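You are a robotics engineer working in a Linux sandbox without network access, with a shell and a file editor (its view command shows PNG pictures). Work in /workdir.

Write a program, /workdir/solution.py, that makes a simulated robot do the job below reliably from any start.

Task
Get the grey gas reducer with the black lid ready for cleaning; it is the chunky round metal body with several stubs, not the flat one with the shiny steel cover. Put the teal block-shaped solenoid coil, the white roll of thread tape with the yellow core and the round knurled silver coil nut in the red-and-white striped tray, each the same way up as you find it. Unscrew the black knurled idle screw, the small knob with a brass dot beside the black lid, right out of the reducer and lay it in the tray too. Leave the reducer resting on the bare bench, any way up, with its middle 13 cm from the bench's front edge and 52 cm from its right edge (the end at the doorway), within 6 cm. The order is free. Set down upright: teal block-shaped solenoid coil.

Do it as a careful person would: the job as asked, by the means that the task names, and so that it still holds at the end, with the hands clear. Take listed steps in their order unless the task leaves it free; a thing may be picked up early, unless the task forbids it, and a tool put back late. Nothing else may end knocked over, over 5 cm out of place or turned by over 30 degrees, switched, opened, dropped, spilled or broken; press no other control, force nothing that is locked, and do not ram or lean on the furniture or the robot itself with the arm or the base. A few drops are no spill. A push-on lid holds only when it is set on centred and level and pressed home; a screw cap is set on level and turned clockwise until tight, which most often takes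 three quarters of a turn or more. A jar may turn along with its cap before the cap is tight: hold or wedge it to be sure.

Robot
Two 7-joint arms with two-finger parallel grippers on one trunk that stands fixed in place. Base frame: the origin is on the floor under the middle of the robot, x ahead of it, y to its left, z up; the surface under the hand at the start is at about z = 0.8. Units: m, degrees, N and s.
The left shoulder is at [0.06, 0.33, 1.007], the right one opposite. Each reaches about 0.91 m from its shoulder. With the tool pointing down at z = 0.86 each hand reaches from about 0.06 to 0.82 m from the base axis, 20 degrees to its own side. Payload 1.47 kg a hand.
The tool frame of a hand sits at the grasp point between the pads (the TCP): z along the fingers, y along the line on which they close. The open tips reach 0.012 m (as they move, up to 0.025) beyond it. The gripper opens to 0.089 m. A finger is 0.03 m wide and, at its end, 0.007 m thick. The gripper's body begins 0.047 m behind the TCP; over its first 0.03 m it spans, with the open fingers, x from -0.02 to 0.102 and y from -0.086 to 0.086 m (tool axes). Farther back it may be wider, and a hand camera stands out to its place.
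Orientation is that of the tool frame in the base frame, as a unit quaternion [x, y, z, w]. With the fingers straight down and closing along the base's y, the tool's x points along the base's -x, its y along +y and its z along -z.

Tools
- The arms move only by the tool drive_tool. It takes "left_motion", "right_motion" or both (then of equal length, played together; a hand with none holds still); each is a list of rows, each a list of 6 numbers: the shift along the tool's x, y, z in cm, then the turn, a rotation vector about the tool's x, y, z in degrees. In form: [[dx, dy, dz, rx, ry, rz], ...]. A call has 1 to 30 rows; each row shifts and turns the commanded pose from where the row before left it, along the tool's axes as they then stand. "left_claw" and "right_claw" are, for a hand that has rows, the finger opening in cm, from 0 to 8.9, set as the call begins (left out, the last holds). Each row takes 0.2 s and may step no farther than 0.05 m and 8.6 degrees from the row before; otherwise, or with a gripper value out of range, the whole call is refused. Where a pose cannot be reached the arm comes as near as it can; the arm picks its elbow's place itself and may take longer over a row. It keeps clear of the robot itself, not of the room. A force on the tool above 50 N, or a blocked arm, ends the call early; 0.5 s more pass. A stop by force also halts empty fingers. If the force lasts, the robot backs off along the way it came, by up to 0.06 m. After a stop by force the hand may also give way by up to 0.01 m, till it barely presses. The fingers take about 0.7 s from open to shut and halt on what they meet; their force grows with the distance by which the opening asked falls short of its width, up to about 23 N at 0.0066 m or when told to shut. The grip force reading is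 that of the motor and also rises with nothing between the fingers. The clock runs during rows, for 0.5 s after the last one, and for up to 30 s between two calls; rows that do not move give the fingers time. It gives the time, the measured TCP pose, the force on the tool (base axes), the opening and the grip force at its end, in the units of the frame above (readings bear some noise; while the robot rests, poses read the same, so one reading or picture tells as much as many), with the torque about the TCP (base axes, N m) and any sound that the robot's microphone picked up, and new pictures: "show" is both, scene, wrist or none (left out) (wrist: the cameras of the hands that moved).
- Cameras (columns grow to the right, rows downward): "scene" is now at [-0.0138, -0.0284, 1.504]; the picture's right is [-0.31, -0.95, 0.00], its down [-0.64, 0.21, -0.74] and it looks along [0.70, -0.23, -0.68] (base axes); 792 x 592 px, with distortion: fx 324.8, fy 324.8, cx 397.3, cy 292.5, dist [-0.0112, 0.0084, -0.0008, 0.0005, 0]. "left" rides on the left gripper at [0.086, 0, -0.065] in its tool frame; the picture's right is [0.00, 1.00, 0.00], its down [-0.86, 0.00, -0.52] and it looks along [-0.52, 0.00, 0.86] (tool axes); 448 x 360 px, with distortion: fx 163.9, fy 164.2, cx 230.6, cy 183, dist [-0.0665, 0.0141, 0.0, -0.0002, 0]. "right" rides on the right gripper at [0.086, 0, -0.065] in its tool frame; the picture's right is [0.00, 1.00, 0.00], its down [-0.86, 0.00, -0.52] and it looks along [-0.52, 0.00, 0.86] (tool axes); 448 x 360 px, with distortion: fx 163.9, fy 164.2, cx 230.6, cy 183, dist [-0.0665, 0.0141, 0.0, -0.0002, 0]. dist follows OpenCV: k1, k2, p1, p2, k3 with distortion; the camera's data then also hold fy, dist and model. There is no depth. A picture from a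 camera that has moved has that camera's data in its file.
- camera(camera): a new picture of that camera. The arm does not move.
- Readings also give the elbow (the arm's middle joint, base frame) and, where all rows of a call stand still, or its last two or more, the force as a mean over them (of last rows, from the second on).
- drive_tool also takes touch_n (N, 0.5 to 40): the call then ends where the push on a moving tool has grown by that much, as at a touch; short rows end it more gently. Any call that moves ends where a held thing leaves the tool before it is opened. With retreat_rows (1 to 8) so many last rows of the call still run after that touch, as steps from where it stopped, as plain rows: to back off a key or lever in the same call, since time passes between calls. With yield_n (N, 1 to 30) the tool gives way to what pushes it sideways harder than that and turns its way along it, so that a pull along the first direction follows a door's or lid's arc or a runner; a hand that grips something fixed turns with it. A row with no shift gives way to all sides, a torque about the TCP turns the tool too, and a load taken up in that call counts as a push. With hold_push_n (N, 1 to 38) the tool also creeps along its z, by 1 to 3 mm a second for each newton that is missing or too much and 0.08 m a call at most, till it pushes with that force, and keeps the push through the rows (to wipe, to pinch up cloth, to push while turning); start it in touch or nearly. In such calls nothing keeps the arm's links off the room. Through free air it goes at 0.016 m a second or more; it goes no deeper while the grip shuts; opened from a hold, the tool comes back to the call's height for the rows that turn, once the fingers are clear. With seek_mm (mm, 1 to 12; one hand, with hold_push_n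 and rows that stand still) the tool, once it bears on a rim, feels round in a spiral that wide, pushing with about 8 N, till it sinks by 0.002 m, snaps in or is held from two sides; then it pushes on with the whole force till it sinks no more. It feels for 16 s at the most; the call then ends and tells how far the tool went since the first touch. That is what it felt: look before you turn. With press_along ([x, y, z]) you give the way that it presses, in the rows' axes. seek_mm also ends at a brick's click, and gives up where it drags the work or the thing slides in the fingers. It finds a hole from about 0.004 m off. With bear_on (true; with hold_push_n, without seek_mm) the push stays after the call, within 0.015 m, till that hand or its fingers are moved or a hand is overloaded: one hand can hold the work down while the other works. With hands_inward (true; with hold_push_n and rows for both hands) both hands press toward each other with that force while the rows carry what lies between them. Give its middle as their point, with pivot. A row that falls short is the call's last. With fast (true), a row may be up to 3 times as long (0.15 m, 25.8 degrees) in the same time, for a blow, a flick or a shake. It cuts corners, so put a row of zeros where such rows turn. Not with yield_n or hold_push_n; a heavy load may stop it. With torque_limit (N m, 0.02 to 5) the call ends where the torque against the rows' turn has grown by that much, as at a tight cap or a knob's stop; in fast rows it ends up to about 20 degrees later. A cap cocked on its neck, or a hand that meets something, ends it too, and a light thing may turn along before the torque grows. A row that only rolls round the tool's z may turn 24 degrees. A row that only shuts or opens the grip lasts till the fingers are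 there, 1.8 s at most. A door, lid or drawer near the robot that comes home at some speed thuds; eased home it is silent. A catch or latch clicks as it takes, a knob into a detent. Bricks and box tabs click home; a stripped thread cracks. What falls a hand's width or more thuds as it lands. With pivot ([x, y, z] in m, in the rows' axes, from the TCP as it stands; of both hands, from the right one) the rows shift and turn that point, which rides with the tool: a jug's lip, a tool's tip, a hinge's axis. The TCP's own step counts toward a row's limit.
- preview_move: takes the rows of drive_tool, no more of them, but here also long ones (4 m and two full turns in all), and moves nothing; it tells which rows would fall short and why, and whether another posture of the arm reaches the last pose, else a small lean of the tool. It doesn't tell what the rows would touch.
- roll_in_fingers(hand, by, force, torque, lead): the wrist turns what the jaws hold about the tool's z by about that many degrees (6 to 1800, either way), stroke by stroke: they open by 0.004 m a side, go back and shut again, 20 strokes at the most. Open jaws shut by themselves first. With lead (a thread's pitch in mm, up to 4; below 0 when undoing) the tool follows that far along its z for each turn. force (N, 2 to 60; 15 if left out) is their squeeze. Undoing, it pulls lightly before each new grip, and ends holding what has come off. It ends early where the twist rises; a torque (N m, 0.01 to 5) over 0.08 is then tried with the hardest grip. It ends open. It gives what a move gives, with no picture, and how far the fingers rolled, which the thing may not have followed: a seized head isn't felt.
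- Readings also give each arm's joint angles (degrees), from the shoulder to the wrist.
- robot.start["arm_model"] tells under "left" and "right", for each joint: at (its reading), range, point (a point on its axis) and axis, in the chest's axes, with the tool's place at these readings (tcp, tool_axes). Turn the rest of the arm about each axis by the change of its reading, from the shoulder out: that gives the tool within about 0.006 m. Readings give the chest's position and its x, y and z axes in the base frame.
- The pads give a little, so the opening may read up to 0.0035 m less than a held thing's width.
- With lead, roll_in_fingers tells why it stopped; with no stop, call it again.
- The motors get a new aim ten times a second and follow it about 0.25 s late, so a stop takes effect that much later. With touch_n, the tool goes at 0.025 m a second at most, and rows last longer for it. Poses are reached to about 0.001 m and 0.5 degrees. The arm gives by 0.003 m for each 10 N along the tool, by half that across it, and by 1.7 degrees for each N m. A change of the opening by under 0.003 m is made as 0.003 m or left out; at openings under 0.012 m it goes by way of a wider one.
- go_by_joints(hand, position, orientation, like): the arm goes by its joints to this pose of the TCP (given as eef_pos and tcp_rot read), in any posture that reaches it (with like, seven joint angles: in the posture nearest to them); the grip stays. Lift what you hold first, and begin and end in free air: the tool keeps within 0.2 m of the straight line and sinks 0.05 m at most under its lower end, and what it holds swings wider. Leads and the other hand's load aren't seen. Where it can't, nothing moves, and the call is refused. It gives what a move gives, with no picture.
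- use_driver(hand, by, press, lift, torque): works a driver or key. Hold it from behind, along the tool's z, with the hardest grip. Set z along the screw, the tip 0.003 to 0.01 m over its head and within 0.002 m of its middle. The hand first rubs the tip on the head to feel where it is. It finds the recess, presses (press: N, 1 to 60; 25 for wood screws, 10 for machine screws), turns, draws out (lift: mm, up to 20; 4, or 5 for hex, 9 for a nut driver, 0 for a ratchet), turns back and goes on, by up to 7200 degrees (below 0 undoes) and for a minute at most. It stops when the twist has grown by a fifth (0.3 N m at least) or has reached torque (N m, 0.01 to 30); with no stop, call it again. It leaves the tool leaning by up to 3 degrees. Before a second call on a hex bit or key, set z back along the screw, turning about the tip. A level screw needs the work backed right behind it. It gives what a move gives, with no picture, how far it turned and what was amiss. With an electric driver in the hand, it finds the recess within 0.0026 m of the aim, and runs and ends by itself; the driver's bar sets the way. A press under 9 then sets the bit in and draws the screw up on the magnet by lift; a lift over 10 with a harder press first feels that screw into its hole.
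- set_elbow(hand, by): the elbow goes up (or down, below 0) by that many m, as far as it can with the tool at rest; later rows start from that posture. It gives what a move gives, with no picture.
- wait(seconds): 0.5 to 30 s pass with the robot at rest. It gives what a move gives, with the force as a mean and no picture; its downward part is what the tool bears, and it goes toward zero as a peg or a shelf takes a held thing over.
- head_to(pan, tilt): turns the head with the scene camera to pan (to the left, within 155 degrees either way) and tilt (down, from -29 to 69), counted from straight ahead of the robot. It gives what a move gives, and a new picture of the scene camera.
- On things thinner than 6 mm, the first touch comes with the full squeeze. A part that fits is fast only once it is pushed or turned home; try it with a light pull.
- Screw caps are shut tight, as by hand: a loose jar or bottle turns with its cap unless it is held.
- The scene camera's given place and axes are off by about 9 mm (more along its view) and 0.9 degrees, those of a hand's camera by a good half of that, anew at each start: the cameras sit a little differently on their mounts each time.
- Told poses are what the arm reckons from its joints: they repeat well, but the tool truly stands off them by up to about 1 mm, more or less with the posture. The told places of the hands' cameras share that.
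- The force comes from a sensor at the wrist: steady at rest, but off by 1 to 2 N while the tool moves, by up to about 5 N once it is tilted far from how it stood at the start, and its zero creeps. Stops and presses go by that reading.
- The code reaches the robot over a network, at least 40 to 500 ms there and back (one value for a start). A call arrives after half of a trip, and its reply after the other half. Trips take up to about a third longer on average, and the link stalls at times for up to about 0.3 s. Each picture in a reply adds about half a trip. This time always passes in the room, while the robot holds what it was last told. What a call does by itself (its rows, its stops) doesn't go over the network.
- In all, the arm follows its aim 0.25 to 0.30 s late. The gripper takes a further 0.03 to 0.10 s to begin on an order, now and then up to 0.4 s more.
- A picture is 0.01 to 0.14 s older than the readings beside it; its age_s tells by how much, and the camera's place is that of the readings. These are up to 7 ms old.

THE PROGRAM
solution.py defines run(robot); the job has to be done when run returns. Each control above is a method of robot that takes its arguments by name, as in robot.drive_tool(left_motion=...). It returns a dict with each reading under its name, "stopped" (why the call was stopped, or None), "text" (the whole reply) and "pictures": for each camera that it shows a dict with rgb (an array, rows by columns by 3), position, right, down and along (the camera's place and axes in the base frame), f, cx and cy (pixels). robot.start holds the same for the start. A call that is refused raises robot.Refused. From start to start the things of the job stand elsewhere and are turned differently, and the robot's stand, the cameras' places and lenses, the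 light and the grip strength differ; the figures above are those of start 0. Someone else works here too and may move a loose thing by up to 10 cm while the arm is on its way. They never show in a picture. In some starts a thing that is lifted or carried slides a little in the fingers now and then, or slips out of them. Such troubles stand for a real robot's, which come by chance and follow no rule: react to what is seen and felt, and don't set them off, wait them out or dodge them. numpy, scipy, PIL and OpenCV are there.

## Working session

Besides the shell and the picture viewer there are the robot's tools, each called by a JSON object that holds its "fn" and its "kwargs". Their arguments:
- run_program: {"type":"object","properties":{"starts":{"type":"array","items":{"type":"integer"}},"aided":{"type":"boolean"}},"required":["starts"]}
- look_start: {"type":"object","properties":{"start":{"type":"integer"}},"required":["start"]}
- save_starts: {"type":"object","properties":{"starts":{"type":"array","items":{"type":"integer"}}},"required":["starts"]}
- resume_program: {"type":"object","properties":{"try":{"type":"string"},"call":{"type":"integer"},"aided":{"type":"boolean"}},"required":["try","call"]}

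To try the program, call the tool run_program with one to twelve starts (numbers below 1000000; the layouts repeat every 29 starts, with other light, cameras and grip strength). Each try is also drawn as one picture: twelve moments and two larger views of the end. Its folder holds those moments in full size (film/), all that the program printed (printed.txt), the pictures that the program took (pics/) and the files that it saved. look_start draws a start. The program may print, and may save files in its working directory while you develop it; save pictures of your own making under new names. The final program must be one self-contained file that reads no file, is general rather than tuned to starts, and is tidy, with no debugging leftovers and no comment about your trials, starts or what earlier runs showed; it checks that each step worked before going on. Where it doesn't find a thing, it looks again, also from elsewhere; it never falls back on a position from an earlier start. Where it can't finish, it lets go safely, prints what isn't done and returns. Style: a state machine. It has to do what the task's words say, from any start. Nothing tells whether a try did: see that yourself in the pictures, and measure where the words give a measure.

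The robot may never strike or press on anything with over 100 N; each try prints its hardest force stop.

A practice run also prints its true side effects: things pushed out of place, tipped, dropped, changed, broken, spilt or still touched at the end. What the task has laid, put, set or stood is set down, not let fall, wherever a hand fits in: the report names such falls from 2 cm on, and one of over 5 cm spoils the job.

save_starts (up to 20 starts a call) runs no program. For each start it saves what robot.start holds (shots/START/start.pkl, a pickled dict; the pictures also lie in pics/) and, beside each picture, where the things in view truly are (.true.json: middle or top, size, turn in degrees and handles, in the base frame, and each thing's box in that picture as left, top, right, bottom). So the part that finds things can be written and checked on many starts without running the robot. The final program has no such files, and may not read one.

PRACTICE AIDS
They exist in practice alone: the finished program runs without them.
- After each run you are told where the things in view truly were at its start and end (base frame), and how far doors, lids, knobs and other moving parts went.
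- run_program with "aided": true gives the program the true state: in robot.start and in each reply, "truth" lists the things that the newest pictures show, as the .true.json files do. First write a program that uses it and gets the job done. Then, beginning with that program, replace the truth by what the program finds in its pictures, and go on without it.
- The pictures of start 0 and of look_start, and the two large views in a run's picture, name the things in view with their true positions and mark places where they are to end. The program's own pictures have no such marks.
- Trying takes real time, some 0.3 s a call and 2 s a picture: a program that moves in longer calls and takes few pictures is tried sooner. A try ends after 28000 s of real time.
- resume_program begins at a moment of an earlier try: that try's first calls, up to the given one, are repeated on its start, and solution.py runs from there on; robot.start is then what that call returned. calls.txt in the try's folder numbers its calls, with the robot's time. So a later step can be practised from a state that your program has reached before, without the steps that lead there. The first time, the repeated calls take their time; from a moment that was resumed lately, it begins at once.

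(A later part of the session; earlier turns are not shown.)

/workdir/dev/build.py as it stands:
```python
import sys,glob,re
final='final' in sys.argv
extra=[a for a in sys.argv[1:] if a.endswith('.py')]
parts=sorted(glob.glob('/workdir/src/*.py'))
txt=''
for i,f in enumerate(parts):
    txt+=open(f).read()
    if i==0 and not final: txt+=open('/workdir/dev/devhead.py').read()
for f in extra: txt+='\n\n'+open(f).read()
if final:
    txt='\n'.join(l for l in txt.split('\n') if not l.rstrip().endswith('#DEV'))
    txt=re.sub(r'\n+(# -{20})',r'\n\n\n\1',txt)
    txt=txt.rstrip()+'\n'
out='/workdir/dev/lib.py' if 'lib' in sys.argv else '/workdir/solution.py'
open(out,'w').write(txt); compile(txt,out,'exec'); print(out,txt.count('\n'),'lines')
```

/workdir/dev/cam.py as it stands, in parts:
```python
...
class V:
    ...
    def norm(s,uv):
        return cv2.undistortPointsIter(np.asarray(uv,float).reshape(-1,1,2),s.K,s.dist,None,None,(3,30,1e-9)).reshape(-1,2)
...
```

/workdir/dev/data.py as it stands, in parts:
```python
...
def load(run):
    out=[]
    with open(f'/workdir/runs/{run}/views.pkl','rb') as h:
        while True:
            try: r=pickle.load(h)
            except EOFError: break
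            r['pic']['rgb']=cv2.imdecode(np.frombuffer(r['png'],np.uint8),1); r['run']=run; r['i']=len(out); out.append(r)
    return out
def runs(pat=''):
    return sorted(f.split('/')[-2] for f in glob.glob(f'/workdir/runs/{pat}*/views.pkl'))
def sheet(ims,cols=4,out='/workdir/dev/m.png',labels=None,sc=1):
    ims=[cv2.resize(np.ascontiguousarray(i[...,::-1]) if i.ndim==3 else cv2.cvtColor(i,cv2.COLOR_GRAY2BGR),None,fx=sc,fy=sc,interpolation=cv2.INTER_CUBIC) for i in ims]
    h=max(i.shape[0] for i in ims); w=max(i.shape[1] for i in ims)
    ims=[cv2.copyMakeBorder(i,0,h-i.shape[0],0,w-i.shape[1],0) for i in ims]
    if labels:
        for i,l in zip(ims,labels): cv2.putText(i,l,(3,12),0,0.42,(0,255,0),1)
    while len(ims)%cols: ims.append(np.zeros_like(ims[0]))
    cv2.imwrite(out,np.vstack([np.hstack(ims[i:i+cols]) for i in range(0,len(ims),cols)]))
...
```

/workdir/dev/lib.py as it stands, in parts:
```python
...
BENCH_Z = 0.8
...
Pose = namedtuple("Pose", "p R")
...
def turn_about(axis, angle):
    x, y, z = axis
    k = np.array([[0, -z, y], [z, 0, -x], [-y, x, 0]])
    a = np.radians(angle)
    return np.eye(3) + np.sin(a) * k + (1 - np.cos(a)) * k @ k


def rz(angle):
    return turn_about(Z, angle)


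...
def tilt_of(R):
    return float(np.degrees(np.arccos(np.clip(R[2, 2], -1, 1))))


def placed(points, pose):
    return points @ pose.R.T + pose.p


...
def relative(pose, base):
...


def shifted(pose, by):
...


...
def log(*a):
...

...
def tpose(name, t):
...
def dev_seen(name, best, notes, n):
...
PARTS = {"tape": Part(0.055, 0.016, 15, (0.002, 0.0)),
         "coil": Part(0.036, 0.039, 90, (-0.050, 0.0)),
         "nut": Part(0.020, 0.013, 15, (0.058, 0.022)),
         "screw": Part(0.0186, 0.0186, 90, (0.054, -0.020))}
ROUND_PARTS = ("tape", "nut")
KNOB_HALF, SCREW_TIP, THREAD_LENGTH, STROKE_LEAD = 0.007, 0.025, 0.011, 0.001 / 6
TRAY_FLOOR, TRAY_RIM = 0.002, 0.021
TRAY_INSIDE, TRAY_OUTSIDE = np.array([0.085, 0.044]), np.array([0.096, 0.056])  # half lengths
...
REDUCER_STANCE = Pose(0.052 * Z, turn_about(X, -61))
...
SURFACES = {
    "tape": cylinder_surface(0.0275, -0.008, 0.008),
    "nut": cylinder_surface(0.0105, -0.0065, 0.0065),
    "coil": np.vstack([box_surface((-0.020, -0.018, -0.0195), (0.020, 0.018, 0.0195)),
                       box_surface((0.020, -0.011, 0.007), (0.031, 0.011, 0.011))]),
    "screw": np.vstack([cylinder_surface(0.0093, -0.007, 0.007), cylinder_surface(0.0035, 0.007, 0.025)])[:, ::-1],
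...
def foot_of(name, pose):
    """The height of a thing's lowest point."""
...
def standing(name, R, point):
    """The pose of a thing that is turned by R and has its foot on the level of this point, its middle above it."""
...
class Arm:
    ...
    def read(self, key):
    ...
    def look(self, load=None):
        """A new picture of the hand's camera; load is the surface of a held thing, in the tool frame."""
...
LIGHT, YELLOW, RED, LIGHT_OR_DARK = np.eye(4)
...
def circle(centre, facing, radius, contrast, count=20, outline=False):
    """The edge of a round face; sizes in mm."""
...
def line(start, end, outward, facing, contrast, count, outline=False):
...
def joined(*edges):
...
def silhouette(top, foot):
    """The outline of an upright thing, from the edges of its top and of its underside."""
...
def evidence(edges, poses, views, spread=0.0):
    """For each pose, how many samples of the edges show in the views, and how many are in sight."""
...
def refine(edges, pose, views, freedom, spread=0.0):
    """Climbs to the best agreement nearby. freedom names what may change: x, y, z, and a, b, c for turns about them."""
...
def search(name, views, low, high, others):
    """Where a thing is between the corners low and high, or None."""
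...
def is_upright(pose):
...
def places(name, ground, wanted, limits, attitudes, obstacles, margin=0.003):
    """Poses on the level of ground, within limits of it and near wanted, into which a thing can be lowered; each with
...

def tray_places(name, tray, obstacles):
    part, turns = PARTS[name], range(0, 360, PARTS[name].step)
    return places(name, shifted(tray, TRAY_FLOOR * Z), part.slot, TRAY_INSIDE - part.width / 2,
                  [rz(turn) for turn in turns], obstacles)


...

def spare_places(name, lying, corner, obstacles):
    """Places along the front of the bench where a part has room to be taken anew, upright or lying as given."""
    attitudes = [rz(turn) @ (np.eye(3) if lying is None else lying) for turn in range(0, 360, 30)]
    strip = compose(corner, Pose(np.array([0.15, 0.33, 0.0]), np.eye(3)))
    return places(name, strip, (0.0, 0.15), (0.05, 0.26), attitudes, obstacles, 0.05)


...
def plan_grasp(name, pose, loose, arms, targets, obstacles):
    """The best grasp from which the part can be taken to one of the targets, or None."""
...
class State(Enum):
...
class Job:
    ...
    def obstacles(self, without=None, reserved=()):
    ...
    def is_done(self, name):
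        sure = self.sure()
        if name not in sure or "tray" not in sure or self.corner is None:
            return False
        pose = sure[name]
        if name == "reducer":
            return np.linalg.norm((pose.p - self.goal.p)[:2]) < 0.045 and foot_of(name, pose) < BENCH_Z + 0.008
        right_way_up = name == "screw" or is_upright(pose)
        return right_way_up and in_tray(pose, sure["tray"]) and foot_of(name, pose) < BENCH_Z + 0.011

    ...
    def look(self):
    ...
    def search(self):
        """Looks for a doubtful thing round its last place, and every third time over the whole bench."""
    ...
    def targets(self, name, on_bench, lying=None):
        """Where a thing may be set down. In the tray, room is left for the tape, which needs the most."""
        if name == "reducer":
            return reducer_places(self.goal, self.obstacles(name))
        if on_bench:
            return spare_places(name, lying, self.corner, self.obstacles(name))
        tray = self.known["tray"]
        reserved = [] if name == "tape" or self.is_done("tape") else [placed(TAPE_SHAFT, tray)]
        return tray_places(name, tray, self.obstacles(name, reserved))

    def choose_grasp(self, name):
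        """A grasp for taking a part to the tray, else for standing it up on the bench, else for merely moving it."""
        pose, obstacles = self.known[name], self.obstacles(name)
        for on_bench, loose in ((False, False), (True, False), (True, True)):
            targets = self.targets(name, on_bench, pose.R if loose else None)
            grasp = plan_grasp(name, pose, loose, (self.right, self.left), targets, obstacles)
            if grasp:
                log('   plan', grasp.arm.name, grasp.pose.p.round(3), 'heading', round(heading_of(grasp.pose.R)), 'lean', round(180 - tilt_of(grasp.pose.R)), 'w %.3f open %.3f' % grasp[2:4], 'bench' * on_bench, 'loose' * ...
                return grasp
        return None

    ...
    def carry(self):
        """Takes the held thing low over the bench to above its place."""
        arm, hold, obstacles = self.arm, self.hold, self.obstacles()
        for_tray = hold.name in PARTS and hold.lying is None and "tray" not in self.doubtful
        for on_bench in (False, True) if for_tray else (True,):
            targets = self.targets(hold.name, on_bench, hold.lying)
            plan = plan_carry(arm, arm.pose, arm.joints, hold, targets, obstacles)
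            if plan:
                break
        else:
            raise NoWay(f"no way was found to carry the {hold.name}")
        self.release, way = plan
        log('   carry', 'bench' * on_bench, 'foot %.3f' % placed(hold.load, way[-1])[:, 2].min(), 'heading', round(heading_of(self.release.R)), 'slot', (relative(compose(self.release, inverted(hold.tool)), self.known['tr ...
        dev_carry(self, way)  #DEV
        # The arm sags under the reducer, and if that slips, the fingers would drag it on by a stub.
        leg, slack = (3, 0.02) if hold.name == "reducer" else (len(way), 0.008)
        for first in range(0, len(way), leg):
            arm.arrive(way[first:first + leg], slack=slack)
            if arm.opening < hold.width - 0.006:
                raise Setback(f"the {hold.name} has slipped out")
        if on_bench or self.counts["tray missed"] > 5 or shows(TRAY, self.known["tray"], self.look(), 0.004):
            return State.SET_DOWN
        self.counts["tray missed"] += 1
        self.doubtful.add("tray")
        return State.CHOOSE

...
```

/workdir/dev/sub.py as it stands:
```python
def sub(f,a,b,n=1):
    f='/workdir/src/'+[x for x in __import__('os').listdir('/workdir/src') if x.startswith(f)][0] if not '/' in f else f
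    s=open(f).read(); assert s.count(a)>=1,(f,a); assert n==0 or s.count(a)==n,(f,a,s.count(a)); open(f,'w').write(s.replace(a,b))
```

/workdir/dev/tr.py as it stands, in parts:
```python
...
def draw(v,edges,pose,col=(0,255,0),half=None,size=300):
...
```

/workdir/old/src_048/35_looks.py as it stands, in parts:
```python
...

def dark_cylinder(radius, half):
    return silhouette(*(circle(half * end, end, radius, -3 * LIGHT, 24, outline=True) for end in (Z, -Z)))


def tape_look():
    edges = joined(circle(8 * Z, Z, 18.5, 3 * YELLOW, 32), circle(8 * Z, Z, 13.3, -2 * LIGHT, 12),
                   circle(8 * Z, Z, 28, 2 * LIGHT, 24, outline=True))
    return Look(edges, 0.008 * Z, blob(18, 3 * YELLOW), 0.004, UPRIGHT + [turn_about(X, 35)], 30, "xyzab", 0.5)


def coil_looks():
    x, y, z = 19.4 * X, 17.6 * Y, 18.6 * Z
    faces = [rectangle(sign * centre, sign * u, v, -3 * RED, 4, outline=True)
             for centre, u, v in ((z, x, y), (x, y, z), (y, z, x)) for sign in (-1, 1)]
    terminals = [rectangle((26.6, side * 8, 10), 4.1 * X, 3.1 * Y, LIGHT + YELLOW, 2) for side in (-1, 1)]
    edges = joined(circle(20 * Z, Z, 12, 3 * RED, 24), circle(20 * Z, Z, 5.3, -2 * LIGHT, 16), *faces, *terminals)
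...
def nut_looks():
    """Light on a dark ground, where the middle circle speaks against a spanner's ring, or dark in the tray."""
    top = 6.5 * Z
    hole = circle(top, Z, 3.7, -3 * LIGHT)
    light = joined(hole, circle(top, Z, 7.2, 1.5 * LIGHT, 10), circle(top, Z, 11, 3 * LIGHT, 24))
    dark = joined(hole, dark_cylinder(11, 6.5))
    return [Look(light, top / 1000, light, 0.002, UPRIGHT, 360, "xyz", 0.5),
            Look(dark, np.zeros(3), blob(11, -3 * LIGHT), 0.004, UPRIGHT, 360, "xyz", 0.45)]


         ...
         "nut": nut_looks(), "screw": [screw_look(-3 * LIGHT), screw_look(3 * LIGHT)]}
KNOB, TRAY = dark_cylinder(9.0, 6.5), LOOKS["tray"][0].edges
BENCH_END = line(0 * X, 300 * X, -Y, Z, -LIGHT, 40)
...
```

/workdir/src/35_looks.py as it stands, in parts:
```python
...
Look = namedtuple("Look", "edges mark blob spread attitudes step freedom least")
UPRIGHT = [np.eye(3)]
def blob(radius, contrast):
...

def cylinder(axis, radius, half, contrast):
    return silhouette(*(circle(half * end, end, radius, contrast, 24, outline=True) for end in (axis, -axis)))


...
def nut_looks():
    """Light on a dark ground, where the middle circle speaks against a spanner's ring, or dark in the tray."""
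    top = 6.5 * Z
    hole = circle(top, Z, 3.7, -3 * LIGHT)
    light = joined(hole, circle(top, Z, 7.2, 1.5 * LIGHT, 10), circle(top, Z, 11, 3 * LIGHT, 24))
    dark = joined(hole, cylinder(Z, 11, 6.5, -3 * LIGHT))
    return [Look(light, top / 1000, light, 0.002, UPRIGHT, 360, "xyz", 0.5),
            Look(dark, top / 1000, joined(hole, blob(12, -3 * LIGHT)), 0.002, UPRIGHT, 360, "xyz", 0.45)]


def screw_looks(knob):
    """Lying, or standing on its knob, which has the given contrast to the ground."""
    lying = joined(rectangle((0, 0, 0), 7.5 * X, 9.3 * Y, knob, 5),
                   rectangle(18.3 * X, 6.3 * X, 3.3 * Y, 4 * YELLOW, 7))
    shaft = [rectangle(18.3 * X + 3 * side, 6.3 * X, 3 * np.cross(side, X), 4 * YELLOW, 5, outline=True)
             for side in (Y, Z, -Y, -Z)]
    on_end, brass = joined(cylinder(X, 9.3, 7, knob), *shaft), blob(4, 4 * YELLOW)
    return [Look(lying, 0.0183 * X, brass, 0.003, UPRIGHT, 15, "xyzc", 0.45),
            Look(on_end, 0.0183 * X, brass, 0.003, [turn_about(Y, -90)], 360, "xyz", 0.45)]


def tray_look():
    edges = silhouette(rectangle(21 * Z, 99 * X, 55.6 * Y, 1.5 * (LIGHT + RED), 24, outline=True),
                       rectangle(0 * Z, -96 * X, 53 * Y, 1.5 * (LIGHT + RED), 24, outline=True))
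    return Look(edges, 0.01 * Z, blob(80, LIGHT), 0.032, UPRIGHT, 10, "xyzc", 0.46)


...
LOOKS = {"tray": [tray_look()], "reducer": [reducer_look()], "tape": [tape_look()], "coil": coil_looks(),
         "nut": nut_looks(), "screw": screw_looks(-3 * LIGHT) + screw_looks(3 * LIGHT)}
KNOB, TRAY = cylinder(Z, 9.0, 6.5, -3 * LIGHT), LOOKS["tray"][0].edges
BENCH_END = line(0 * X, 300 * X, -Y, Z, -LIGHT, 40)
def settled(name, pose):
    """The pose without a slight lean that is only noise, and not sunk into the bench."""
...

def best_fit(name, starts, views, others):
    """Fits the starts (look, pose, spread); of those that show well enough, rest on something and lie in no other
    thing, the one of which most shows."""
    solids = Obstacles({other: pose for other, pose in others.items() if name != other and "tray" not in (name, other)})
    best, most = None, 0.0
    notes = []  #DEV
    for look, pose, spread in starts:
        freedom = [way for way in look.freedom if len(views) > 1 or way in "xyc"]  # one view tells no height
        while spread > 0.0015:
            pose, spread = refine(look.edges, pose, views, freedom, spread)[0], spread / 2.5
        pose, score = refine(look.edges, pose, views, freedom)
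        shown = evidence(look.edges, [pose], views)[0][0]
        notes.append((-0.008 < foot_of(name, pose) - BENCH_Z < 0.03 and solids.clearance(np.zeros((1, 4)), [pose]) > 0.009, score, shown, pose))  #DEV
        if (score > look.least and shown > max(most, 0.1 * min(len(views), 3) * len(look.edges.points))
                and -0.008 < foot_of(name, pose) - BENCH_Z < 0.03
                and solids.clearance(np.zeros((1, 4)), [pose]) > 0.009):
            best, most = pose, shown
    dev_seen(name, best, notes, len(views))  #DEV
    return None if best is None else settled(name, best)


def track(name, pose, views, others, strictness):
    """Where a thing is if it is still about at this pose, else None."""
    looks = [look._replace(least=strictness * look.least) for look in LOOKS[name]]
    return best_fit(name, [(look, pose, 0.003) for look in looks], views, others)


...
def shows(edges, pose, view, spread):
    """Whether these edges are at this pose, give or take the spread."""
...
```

```bash
cd /workdir; python3 - <<'EOF'
import sys,re; sys.path.insert(0,'dev')
from sub import sub
s=open('src/35_looks.py').read()
a=s.index('def screw_looks(knob):'); b=s.index('def tray_look():')
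s=s[:a]+'''def screw_looks():
    """Lying, or standing on its knob, which may be lighter or darker than the ground."""
    knob, brass, shaft = 3 * (LIGHT_OR_DARK - YELLOW), 3 * YELLOW + 0.5 * LIGHT, blob(4, 4 * YELLOW)
    ends = joined(rim(-7 * X, -X, 9.3, knob, 12), rim(7 * X, X, 9.3, knob, 12), rim(25 * X, X, 4, brass, 10))
    lying = joined(ends, flanks(-6, 6, 9.8, Z, knob, 5), flanks(13, 24, 4.3, Z, brass, 8))
    on_end = joined(ends, *(flanks(13, 24, 4.3, side, brass, 12) for side in (Y, Z, -Y, -Z)))
    return [Look(lying, 0.0183 * X, shaft, 0.003, UPRIGHT, 15, "xyzc", 0.48),
            Look(on_end, 0.0183 * X, shaft, 0.003, [turn_about(Y, -90)], 360, "xyz", 0.48)]


'''+s[b:]
open('src/35_looks.py','w').write(s)
sub('35', '''"screw": screw_looks(-3 * LIGHT) + screw_looks(3 * LIGHT)}''', '''"screw": screw_looks()}''')
sub('35', '''def cylinder(axis, radius, half, contrast):
    return silhouette(*(circle(half * end, end, radius, contrast, 24, outline=True) for end in (axis, -axis)))
''', '''def dark_cylinder(radius, half):
    return silhouette(*(circle(half * end, end, radius, -3 * LIGHT, 24, outline=True) for end in (Z, -Z)))


def rim(centre, facing, radius, contrast, count):
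    """The edge of a cylinder's end, from whichever side it is on the outline."""
    edge = circle(centre, facing, radius, contrast, count, outline=True)
    return silhouette(edge, edge)


def flanks(start, end, radius, facing, contrast, count):
    """The long edges of a cylinder round the x axis, as seen from the facing side."""
    return joined(*(line(start * X + radius * side, end * X + radius * side, side, facing, contrast, count)
                    for side in (np.cross(facing, X), np.cross(X, facing))))
''')
sub('35', '''cylinder(Z, 11, 6.5, -3 * LIGHT)''', '''dark_cylinder(11, 6.5)''')
sub('35', '''cylinder(Z, 9.0, 6.5, -3 * LIGHT)''', '''dark_cylinder(9.0, 6.5)''')
sub('35', '''    looks = [look._replace(least=strictness * look.least) for look in LOOKS[name]]
''', '''    looks = [look._replace(least=strictness * look.least) for look in LOOKS[name]
             if any(abs(tilt_of(attitude) - tilt_of(pose.R)) < 45 for attitude in look.attitudes)]
''')
EOF
python3 dev/build.py lib; ls shots | head -3; cat > dev/t50.py <<'EOF'
from tr import *
import multiprocessing as mp
lib.log=lambda *a: None
class R: pass
r=R(); r.start=pickle.load(open(sorted(glob.glob('/workdir/shots/*/start.pkl'))[0],'rb'))
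job=Job(r)
def setup(cx,cy):
    job.corner=Pose(np.array([cx,cy,0.8]),np.eye(3))
    tray=Pose(np.array([cx+0.13,cy+0.28,0.8]),rz(90))
    job.known={'tray':tray,'reducer':Pose(np.array([cx+0.453,cy+0.432,0.857]),rz(168)@REDUCER_STANCE.R)}
    for n,xy in (('tape',(0.002,0)),('coil',(-0.052,0)),('nut',(0.058,0.014))):
        job.known[n]=standing(n,tray.R,placed(np.array([*xy,0.002]),tray))
def one(a):
    yaw,cx,cy,dx,dy=a; setup(cx,cy)
    pose=standing('screw',rz(yaw)@turn_about(Y,-90),np.array([cx+dx,cy+dy,0.805 if dx>0.27 else 0.8]))
    job.known['screw']=pose
    ob=job.obstacles('screw')
    out=''
    for ob_,lo in ((False,False),(True,False)):
        g=plan_grasp('screw',pose,lo,(job.right,job.left),job.targets('screw',ob_),ob)
        if g: return ('B' if ob_ else 'T')+g.arm.name[0]+'%02d'%round(180-tilt_of(g.pose.R))
    return '----'
if __name__=='__main__':
    P=[(0.33,0.37),(0.30,0.28),(0.24,0.33),(0.21,0.38),(0.15,0.48),(0.15,0.42)]
    pool=mp.Pool(2)
    for yaw in range(0,360,45):
        print(yaw,[pool.map(one,[(yaw,cx,cy,*p) for p in P]) for cx,cy in ((0.33,-0.35),(0.28,-0.45))],flush=True)
EOF
cd dev; time OMP_NUM_THREADS=1 python3 t50.py
```

```text
/workdir/dev/lib.py 1684 lines
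0
1
10
0 [['----', '----', '----', '----', '----', '----'], ['----', '----', '----', '----', '----', '----']]
45 [['----', '----', '----', '----', '----', '----'], ['----', '----', '----', '----', '----', '----']]
90 [['----', '----', '----', '----', '----', '----'], ['----', '----', '----', '----', '----', '----']]
135 [['----', '----', '----', '----', '----', '----'], ['----', '----', '----', '----', '----', '----']]
180 [['----', '----', '----', '----', '----', '----'], ['----', '----', '----', '----', '----', '----']]
225 [['----', '----', '----', '----', '----', '----'], ['----', '----', '----', '----', '----', '----']]
270 [['----', '----', '----', '----', '----', '----'], ['----', '----', '----', '----', '----', '----']]
315 [['----', '----', '----', '----', '----', '----'], ['----', '----', '----', '----', '----', '----']]
real	0m47.888s
user	1m32.655s
sys	0m0.265s
```

```bash
cd /workdir; python3 - <<'EOF'
import sys,re; sys.path.insert(0,'dev')
from sub import sub
sub('40', '''def tray_places(name, tray, obstacles):
    part, turns = PARTS[name], range(0, 360, PARTS[name].step)
    return places(name, shifted(tray, TRAY_FLOOR * Z), part.slot, TRAY_INSIDE - part.width / 2,
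                  [rz(turn) for turn in turns], obstacles)
''', '''def tray_places(name, attitude, tray, obstacles):
    part, turns = PARTS[name], range(0, 360, PARTS[name].step)
    return places(name, shifted(tray, TRAY_FLOOR * Z), part.slot, TRAY_INSIDE - part.width / 2,
                  [rz(turn) @ attitude for turn in turns], obstacles)
''')
sub('40', '''def spare_places(name, lying, corner, obstacles):
    """Places along the front of the bench where a part has room to be taken anew, upright or lying as given."""
    attitudes = [rz(turn) @ (np.eye(3) if lying is None else lying) for turn in range(0, 360, 30)]
''', '''def spare_places(name, attitude, corner, obstacles):
    """Places along the front of the bench where a part has room to be taken anew."""
    attitudes = [rz(turn) @ attitude for turn in range(0, 360, 30)]
''')
sub('50', '''        if on_bench:
            return spare_places(name, lying, self.corner, self.obstacles(name))
''', '''        attitude = np.eye(3) if lying is None else lying
        if on_bench:
            return spare_places(name, attitude, self.corner, self.obstacles(name))
''')
sub('50', '''return tray_places(name, tray, self.obstacles(name, reserved))''', '''return tray_places(name, attitude, tray, self.obstacles(name, reserved))''')
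sub('50', '''        """A grasp for taking a part to the tray, else for standing it up on the bench, else for merely moving it."""
        pose, obstacles = self.known[name], self.obstacles(name)
        for on_bench, loose in ((False, False), (True, False), (True, True)):
''', '''        """A grasp for taking a part to the tray, else for standing it up on the bench, else for merely moving it."""
        pose, obstacles = self.known[name], self.obstacles(name)
        for on_bench, loose in ((False, False), (False, True) if name in ANY_WAY_UP else (True, False), (True, True)):
''')
sub('50', '''        for_tray = hold.name in PARTS and hold.lying is None and "tray" not in self.doubtful
        for on_bench in (False, True) if for_tray else (True,):
''', '''        for_tray = hold.name in ANY_WAY_UP or (hold.name in PARTS and hold.lying is None)
        for on_bench in (False, True) if for_tray and "tray" not in self.doubtful else (True,):
''')
sub('50', '''right_way_up = name == "screw" or is_upright(pose)''', '''right_way_up = name in ANY_WAY_UP or is_upright(pose)''')
sub('05', '''ROUND_PARTS = ("tape", "nut")
''', '''ROUND_PARTS, ANY_WAY_UP = ("tape", "nut"), ("screw",)
''')
s=open('src/35_looks.py').read()
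a=s.index('def best_fit('); b=s.index('def track(')
s=s[:a]+'''def is_plausible(name, pose, others):
    """Whether a thing at this pose rests on something, with its middle in no other thing."""
    return -0.008 < foot_of(name, pose) - BENCH_Z < 0.03 and all(
        np.linalg.norm(placed(SURFACES[other], place) - pose.p, axis=1).min() > (0.004 if other == "tray" else 0.009)
        for other, place in others.items() if name not in (other, "tray"))


def best_fit(name, starts, views, others):
    """Fits the starts (look, pose, spread); of those that are plausible and show well enough, the one of which most
    shows."""
    best, most = None, 0.0
    notes = []  #DEV
    for look, pose, spread in starts:
        freedom = [way for way in look.freedom if len(views) > 1 or way in "xyc"]  # one view tells no height
        while spread > 0.0015:
            pose, spread = refine(look.edges, pose, views, freedom, spread)[0], spread / 2.5
        pose, score = refine(look.edges, pose, views, freedom)
        shown = evidence(look.edges, [pose], views)[0][0]
        notes.append((is_plausible(name, pose, others), score, shown, pose))  #DEV
        if (score > look.least and shown > max(most, 0.1 * min(len(views), 3) * len(look.edges.points))
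                and is_plausible(name, pose, others)):
            best, most = pose, shown
    dev_seen(name, best, notes, len(views))  #DEV
    return None if best is None else settled(name, best)


'''+s[b:]
open('src/35_looks.py','w').write(s)
s=open('dev/t50.py').read()
s=s.replace("((False,False),(True,False))","((False,True),)").replace("job.targets('screw',ob_)","job.targets('screw',ob_,pose.R)").replace("range(0,360,45)","(0,)")
open('dev/t50.py','w').write(s)
EOF
python3 dev/build.py lib; cd dev; OMP_NUM_THREADS=1 python3 t50.py; sed -i 's/^V={.old.:LOOKS\[.screw.\],/V={"old":LOOKS["screw"],/' t49.py; OMP_NUM_THREADS=1 python3 t49.py old; python3 - <<'EOF'
import sys; sys.path.insert(0,'/workdir/dev')
from tr import *
import re
# how near do true middles of parts come to the tray's wall model?
lo={}
for run in runs():
    try: recs=load(run)
    except Exception: continue
    for r in recs[::2]:
        T=r['truth']
        if 'tray' not in T or r['chain'][-1] not in ('search','inspect'): continue
        S=placed(SURFACES['tray'],tpose('tray',T['tray']))
        for n in ('nut','screw','tape','coil'):
            if n in T and n in r['seen'] and T[n]['centre'][2]<0.83:
                d=np.linalg.norm(S-np.array(T[n]['centre']),axis=1).min()
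                if d<0.0105: lo[run,n]=round(d*1000,1)
print(lo)
EOF
```

```text
/workdir/dev/lib.py 1690 lines
0 [['Tr45', 'Tr00', 'Tr00', 'Tr00', 'Tr00', 'Tr00'], ['Tr45', 'Tr00', 'Tr00', 'Tr00', 'Tr00', 'Tr00']]
old bench lies   20 / 20 true 0.64/0.57 ev 116 near/true 0.72/0.92 far 0.38/0.62
old bench stands 2 / 2 true 0.61/0.60 ev 119 near/true 0.29/0.57 far 0.38/0.41
old tray lies   24 / 25 true 0.70/0.00 ev 128 near/true 0.48/64.70 far 0.37/0.44
old tray stands 2 / 2 true 0.59/0.58 ev 122 near/true 0.00/0.00 far 0.38/0.41
     025_start33 30 [0 0] [ 0.36 64.7 ] [ 0.39 87.92] (array([ 0.409, -0.18 ,  0.819]), 90)
{('023_start19', 'tape'): np.float64(6.8), ('023_start20', 'tape'): np.float64(8.1), ('023_start21', 'tape'): np.float64(8.1), ('023_start23', 'tape'): np.float64(8.1), ('023_start23', 'nut'): np.float64(4.0), ('024_start20', 'tape'): np.float64(8.1), ('024_start20', 'nut'): np.float64(9.1), ('024_start21', 'tape'): np.float64(6.7), ('024_start23', 'tape'): np.float64(8.1), ('024_start25', 'tape'): np.float64(6.9), ('048_start200', 'screw'): np.float64(8.2)}
```

```bash
cd /workdir; python3 - <<'EOF'
import sys,re; sys.path.insert(0,'dev')
from sub import sub
sub('35','''    """Whether a thing at this pose rests on something, with its middle in no other thing."""
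    return -0.008 < foot_of(name, pose) - BENCH_Z < 0.03 and all(
        np.linalg.norm(placed(SURFACES[other], place) - pose.p, axis=1).min() > (0.004 if other == "tray" else 0.009)
        for other, place in others.items() if name not in (other, "tray"))
''','''    """Whether a thing at this pose rests on something, with its middle in no other solid thing."""
    return -0.008 < foot_of(name, pose) - BENCH_Z < 0.03 and all(
        np.linalg.norm(placed(SURFACES[other], place) - pose.p, axis=1).min() > 0.009
        for other, place in others.items() if name != other and "tray" not in (name, other))
''')
EOF
python3 dev/build.py lib; cd dev; OMP_NUM_THREADS=1 python3 t49.py old; python3 - <<'EOF'
import sys; sys.path.insert(0,'/workdir/dev')
from tr import *
D=pickle.load(open('/tmp/sd.pkl','rb'))
d=next(d for d in D if d['run']=='025_start33' and d['i']==30)
print(relative(d['pose'],d['others']['tray']).p, d['kind'])
print(search('screw',d['vs'],d['pose'].p[:2]-0.2,d['pose'].p[:2]+0.2,d['others']))
print(track('screw',d['pose'],d['vs'],d['others'],1.0))
sheet([draw(v,LOOKS['screw'][0].edges,d['pose'],half=0.04) for v in d['vs']],4)
EOF
```

```text
/workdir/dev/lib.py 1690 lines
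old bench lies   20 / 20 true 0.64/0.57 ev 116 near/true 0.72/0.92 far 0.40/0.62
old bench stands 2 / 2 true 0.61/0.60 ev 119 near/true 0.29/0.57 far 0.44/0.47
old tray lies   25 / 25 true 0.70/0.64 ev 128 near/true 0.48/0.68 far 0.38/0.46
old tray stands 2 / 2 true 0.59/0.58 ev 122 near/true 0.00/0.00 far 0.38/0.41
[ 0.0552156  -0.04196575  0.013     ] search
   saw screw 4 views 0.70/127 at [ 0.451 -0.065  0.812] yaw 176 tilt 0 rival 0.36/65 at [ 0.416 -0.05   0.812]
Pose(p=array([ 0.4506152 , -0.06509176,  0.812175  ]), R=array([[-0.9969824 , -0.07762786,  0.        ],
       [ 0.07762786, -0.9969824 ,  0.        ],
       [ 0.        ,  0.        ,  1.        ]]))
   saw screw 4 views 0.70/126 at [ 0.451 -0.065  0.812] yaw 175 tilt 0 
Pose(p=array([ 0.45059681, -0.06496154,  0.812125  ]), R=array([[-0.99691006, -0.07855145,  0.        ],
       [ 0.07855145, -0.99691006,  0.        ],
       [ 0.        ,  0.        ,  1.        ]]))
```

View /workdir/dev/m.png

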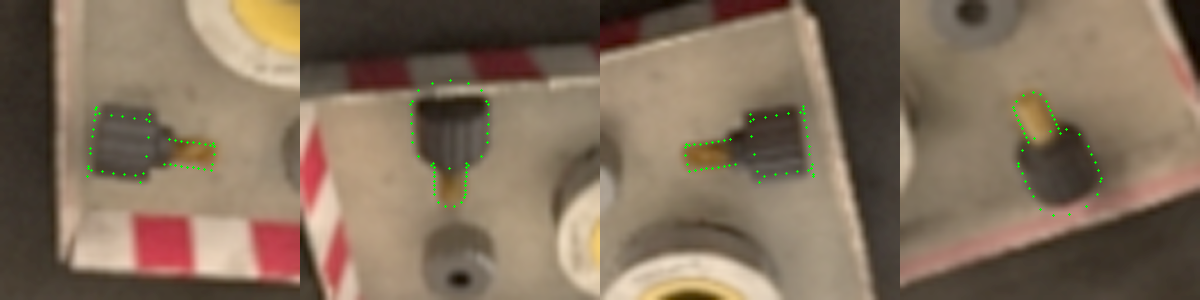

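```bash
cd /workdir; python3 - <<'EOF'
import sys,re; sys.path.insert(0,'dev')
from sub import sub
sub('40','''(abs(relative(pose, tray).p[:2]) < TRAY_INSIDE).all()''','''(abs(relative(pose, tray).p[:2]) < (TRAY_INSIDE + TRAY_OUTSIDE) / 2).all()''')
EOF
cat > dev/e31.py <<'EOF'
# the screw, once out, is three times laid on the bench, stood on its knob if that can be done, and forgotten
_init = Job.__init__
JOB = []
def _i(self, robot):
    _init(self, robot)
    JOB.append(self)
    self.standing, self.stage = None, 0
    self.rng = np.random.default_rng(int(robot.start['right_eef_pos'][0] * 1e4))
Job.__init__ = _i
_ch, _tg, _sd, _pd, _ca, _pg = Job.choose, Job.targets, Job.set_down, Job.pending, Job.carry, part_grasps
def _carry(self):
    if self.hold.name == 'screw' and self.stage == 0 and self.counts['stood'] < 3 and self.hold.lying is None:
        self.counts['stood'] += 1
        self.counts['tray missed'] = 9
        self.standing = placed(np.array([self.rng.uniform(0.22, 0.36), self.rng.uniform(0.28, 0.42), 0.005]), self.corner)
        self.stage = 1
        log('   STAND IT AT', self.standing.round(3))
    return _ca(self)
def forget(self):
    self.stage = 0
    self.counts['tray missed'] = self.tries['screw'] = 0
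    self.known['screw'] = Pose(self.known['screw'].p + [*self.rng.uniform(-0.03, 0.03, 2), 0], np.eye(3))
    self.doubtful.add('screw')
    log('   FORGOTTEN')
def _choose(self):
    if self.stage == 2 and not self.doubtful:
        self.stage = 3
        if self.counts['stood'] > 1 and plan_grasp('screw', self.known['screw'], False, (self.right,), self.targets('screw', False), self.obstacles('screw')):
            return State.APPROACH_PART
    if self.stage in (1, 3) and not self.hold:
        forget(self)
    return _ch(self)
def _targets(self, name, on_bench, lying=None):
    if self.stage and name == 'screw':
        return places(name, Pose(self.standing, np.eye(3)), (0, 0), (0.05, 0.05), [rz(t) @ turn_about(Y, -90 * (self.stage == 3)) for t in range(0, 360, 15)], self.obstacles(name), 0.02)
    return _tg(self, name, on_bench, lying)
def _set_down(self):
    r = _sd(self)
    if self.stage == 1 and not self.hold:
        self.stage = 2
    return r
def part_grasps(name, pose, loose, arms, obstacles):
    if JOB[0].stage == 3:
        pose = Pose(pose.p, pose.R @ turn_about(Y, 1.2))
    return _pg(name, pose, loose, arms, obstacles)
Job.choose, Job.targets, Job.set_down, Job.carry = _choose, _targets, _set_down, _carry
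EOF
python3 dev/build.py lib; python3 dev/build.py dev/e31.py
```

```text
/workdir/dev/lib.py 1690 lines
/workdir/solution.py 1738 lines
```

{"fn": "run_program", "kwargs": {"starts": [200,204,206,207,202,209], "aided": true}}

```text
start 200: the program ran to its end; ended at 1090 s after 530 calls; force stops 0; side effects: none; picture: runs/053_start200/film.png
truly, at the start (base frame, m): teal solenoid coil middle [0.645, -0.002, 0.825], turned -125.0 degrees; striped card tray top [0.46, -0.07, 0.802], turned -90.0 degrees; thread tape spool middle [0.626, 0.142, 0.813], turned 171.0 degrees; knurled coil nut middle [0.705, -0.06, 0.811], turned -90.0 degrees; black-lidded gas reducer middle [0.783, 0.082, 0.857], turned 168.0 degrees; bench front strip top [0.46, 0.28, 0.8], turned -90.0 degrees; striped card tray middle [0.46, -0.07, 0.81], turned -90.0 degrees; black knurled idle screw middle [0.707, 0.069, 0.912], turned 168.0 degrees; hex key middle [0.625, -0.131, 0.807], turned -88.0 degrees
truly, at the end (base frame, m): teal solenoid coil middle [0.462, -0.122, 0.824], turned -90.0 degrees; striped card tray top [0.46, -0.07, 0.802], turned -90.0 degrees; thread tape spool middle [0.46, -0.067, 0.812], turned -51.0 degrees; knurled coil nut middle [0.45, -0.015, 0.81], turned -89.0 degrees; black-lidded gas reducer middle [0.465, 0.17, 0.852], turned -178.0 degrees; bench front strip top [0.46, 0.28, 0.8], turned -90.0 degrees; cotton waste wad middle [0.672, 0.758, 0.82]
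truly, parts that move: pliers jaw turns from 0 (shut) to 32 (open) degrees: 0 at the start, 0 to 0 on the way, 0 at the end

start 204: the program ran to its end; ended at 897 s after 415 calls; force stops 0; side effects: none; picture: runs/053_start204/film.png
truly, at the start (base frame, m): teal solenoid coil middle [0.645, -0.002, 0.825], turned -125.0 degrees; striped card tray top [0.46, -0.07, 0.802], turned -90.0 degrees; thread tape spool middle [0.62, 0.134, 0.813], turned -114.0 degrees; knurled coil nut middle [0.705, -0.06, 0.811], turned -90.0 degrees; black-lidded gas reducer middle [0.783, 0.082, 0.857], turned 168.0 degrees; bench front strip top [0.46, 0.28, 0.8], turned -90.0 degrees; striped card tray middle [0.46, -0.07, 0.81], turned -90.0 degrees; hex key middle [0.625, -0.131, 0.807], turned -88.0 degrees
truly, at the end (base frame, m): teal solenoid coil middle [0.463, -0.119, 0.824], turned -179.0 degrees; striped card tray top [0.46, -0.07, 0.802], turned -90.0 degrees; thread tape spool middle [0.463, -0.07, 0.812], turned 22.0 degrees; knurled coil nut middle [0.45, -0.013, 0.81], turned -104.0 degrees; black-lidded gas reducer middle [0.462, 0.17, 0.852], turned -176.0 degrees; bench front strip top [0.46, 0.28, 0.8], turned -90.0 degrees; cotton waste wad middle [0.672, 0.758, 0.82]
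truly, parts that move: pliers jaw turns from 0 (shut) to 32 (open) degrees: 0 at the start, 0 to 0 on the way, 0 at the end

start 206: the program ran to its end; ended at 820 s after 413 calls; force stops 0; side effects: none; picture: runs/053_start206/film.png
truly, at the start (base frame, m): teal solenoid coil middle [0.645, -0.052, 0.825], turned -125.0 degrees; striped card tray top [0.46, -0.12, 0.802], turned -90.0 degrees; thread tape spool middle [0.627, 0.063, 0.813], turned 78.0 degrees; knurled coil nut middle [0.705, -0.11, 0.811], turned -90.0 degrees; black-lidded gas reducer middle [0.783, 0.032, 0.857], turned 168.0 degrees; bench front strip top [0.46, 0.23, 0.8], turned -90.0 degrees; striped card tray middle [0.46, -0.12, 0.81], turned -90.0 degrees; black knurled idle screw middle [0.707, 0.019, 0.912], turned 168.0 degrees
truly, at the end (base frame, m): teal solenoid coil middle [0.462, -0.171, 0.824], turned -180.0 degrees; striped card tray top [0.46, -0.12, 0.802], turned -90.0 degrees; thread tape spool middle [0.461, -0.122, 0.812], turned 78.0 degrees; knurled coil nut middle [0.447, -0.062, 0.81], turned -90.0 degrees; black-lidded gas reducer middle [0.462, 0.12, 0.852], turned -177.0 degrees; bench front strip top [0.46, 0.23, 0.8], turned -90.0 degrees; cotton waste wad middle [0.672, 0.708, 0.82]
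truly, parts that move: pliers jaw turns from 0 (shut) to 32 (open) degrees: 0 at the start, 0 to 0 on the way, 0 at the end

start 207: the program ran to its end; ended at 1116 s after 508 calls; force stops 0; side effects: coil tipped; picture: runs/053_start207/film.png
truly, at the start (base frame, m): teal solenoid coil middle [0.595, -0.052, 0.825], turned -125.0 degrees; striped card tray top [0.41, -0.12, 0.802], turned -90.0 degrees; thread tape spool middle [0.567, 0.086, 0.813], turned 172.0 degrees; knurled coil nut middle [0.655, -0.11, 0.811], turned -90.0 degrees; black-lidded gas reducer middle [0.733, 0.032, 0.857], turned 168.0 degrees; bench front strip top [0.41, 0.23, 0.8], turned -90.0 degrees; striped card tray middle [0.41, -0.12, 0.81], turned -90.0 degrees; black knurled idle screw middle [0.657, 0.019, 0.912], turned 168.0 degrees; hex key middle [0.575, -0.181, 0.807], turned -88.0 degrees
truly, at the end (base frame, m): teal solenoid coil middle [0.424, 0.082, 0.818], turned -50.0 degrees; striped card tray top [0.41, -0.12, 0.802], turned -90.0 degrees; thread tape spool middle [0.411, -0.118, 0.812], turned -169.0 degrees; knurled coil nut middle [0.398, -0.063, 0.81], turned -90.0 degrees; black-lidded gas reducer middle [0.421, 0.141, 0.852], turned -177.0 degrees; bench front strip top [0.41, 0.23, 0.8], turned -90.0 degrees; cotton waste wad middle [0.622, 0.708, 0.82]
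truly, parts that move: pliers jaw turns from 0 (shut) to 32 (open) degrees: 0 at the start, 0 to 0 on the way, 0 at the end
Not done: the solenoid coil does not stand upright in the tray.

start 202: the program ran to its end; ended at 833 s after 417 calls; force stops 0; side effects: none; picture: runs/053_start202/film.png
truly, at the start (base frame, m): teal solenoid coil middle [0.595, -0.052, 0.825], turned -125.0 degrees; striped card tray top [0.41, -0.12, 0.802], turned -90.0 degrees; thread tape spool middle [0.582, 0.117, 0.813], turned -180.0 degrees; knurled coil nut middle [0.655, -0.11, 0.811], turned -90.0 degrees; black-lidded gas reducer middle [0.733, 0.032, 0.857], turned 168.0 degrees; bench front strip top [0.41, 0.23, 0.8], turned -90.0 degrees; striped card tray middle [0.41, -0.12, 0.81], turned -90.0 degrees; hex key middle [0.575, -0.181, 0.807], turned -88.0 degrees; black knurled idle screw middle [0.657, 0.019, 0.912], turned 168.0 degrees; green screwdriver middle [0.612, -0.266, 0.817], turned -107.0 degrees
truly, at the end (base frame, m): teal solenoid coil middle [0.413, -0.165, 0.824], turned 180.0 degrees; striped card tray top [0.41, -0.12, 0.802], turned -90.0 degrees; thread tape spool middle [0.413, -0.118, 0.812], turned -165.0 degrees; knurled coil nut middle [0.399, -0.063, 0.81], turned -91.0 degrees; black-lidded gas reducer middle [0.413, 0.123, 0.852], turned -178.0 degrees; bench front strip top [0.41, 0.23, 0.8], turned -90.0 degrees; cotton waste wad middle [0.622, 0.708, 0.82]
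truly, parts that move: pliers jaw turns from 0 (shut) to 32 (open) degrees: 0 at the start, 0 to 0 on the way, 0 at the end

start 209: the program ran to its end; ended at 757 s after 395 calls; force stops 0; side effects: none; picture: runs/053_start209/film.png
truly, at the start (base frame, m): teal solenoid coil middle [0.545, -0.102, 0.825], turned -125.0 degrees; striped card tray top [0.36, -0.17, 0.802], turned -90.0 degrees; thread tape spool middle [0.524, 0.076, 0.813], turned 95.0 degrees; knurled coil nut middle [0.605, -0.16, 0.811], turned -90.0 degrees; black-lidded gas reducer middle [0.683, -0.018, 0.857], turned 168.0 degrees; bench front strip top [0.36, 0.18, 0.8], turned -90.0 degrees; striped card tray middle [0.36, -0.17, 0.81], turned -90.0 degrees; hex key middle [0.525, -0.231, 0.807], turned -88.0 degrees; black knurled idle screw middle [0.607, -0.031, 0.912], turned 168.0 degrees; green screwdriver middle [0.562, -0.316, 0.817], turned -107.0 degrees; 19 mm spanner middle [0.655, -0.288, 0.809], turned -87.0 degrees
truly, at the end (base frame, m): teal solenoid coil middle [0.363, -0.217, 0.824], turned -180.0 degrees; striped card tray top [0.36, -0.17, 0.802], turned -90.0 degrees; thread tape spool middle [0.363, -0.167, 0.812], turned 93.0 degrees; knurled coil nut middle [0.349, -0.112, 0.81], turned -104.0 degrees; black-lidded gas reducer middle [0.368, 0.068, 0.852], turned 176.0 degrees; bench front strip top [0.36, 0.18, 0.8], turned -90.0 degrees; cotton waste wad middle [0.572, 0.658, 0.82]; probe rod middle [0.734, 0.675, 0.806], slid to -0.0 (shut -0.085, open 0.0); blue jar lid middle [0.705, -0.412, 0.813], turned -90.0 degrees
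truly, parts that move: probe rod slides from -85 (shut) to 0 (open) mm: -0 at the start, -0 to -0 on the way, -0 at the end; pliers jaw turns from 0 (shut) to 32 (open) degrees: 0 at the start, 0 to 0 on the way, 0 at the end
```

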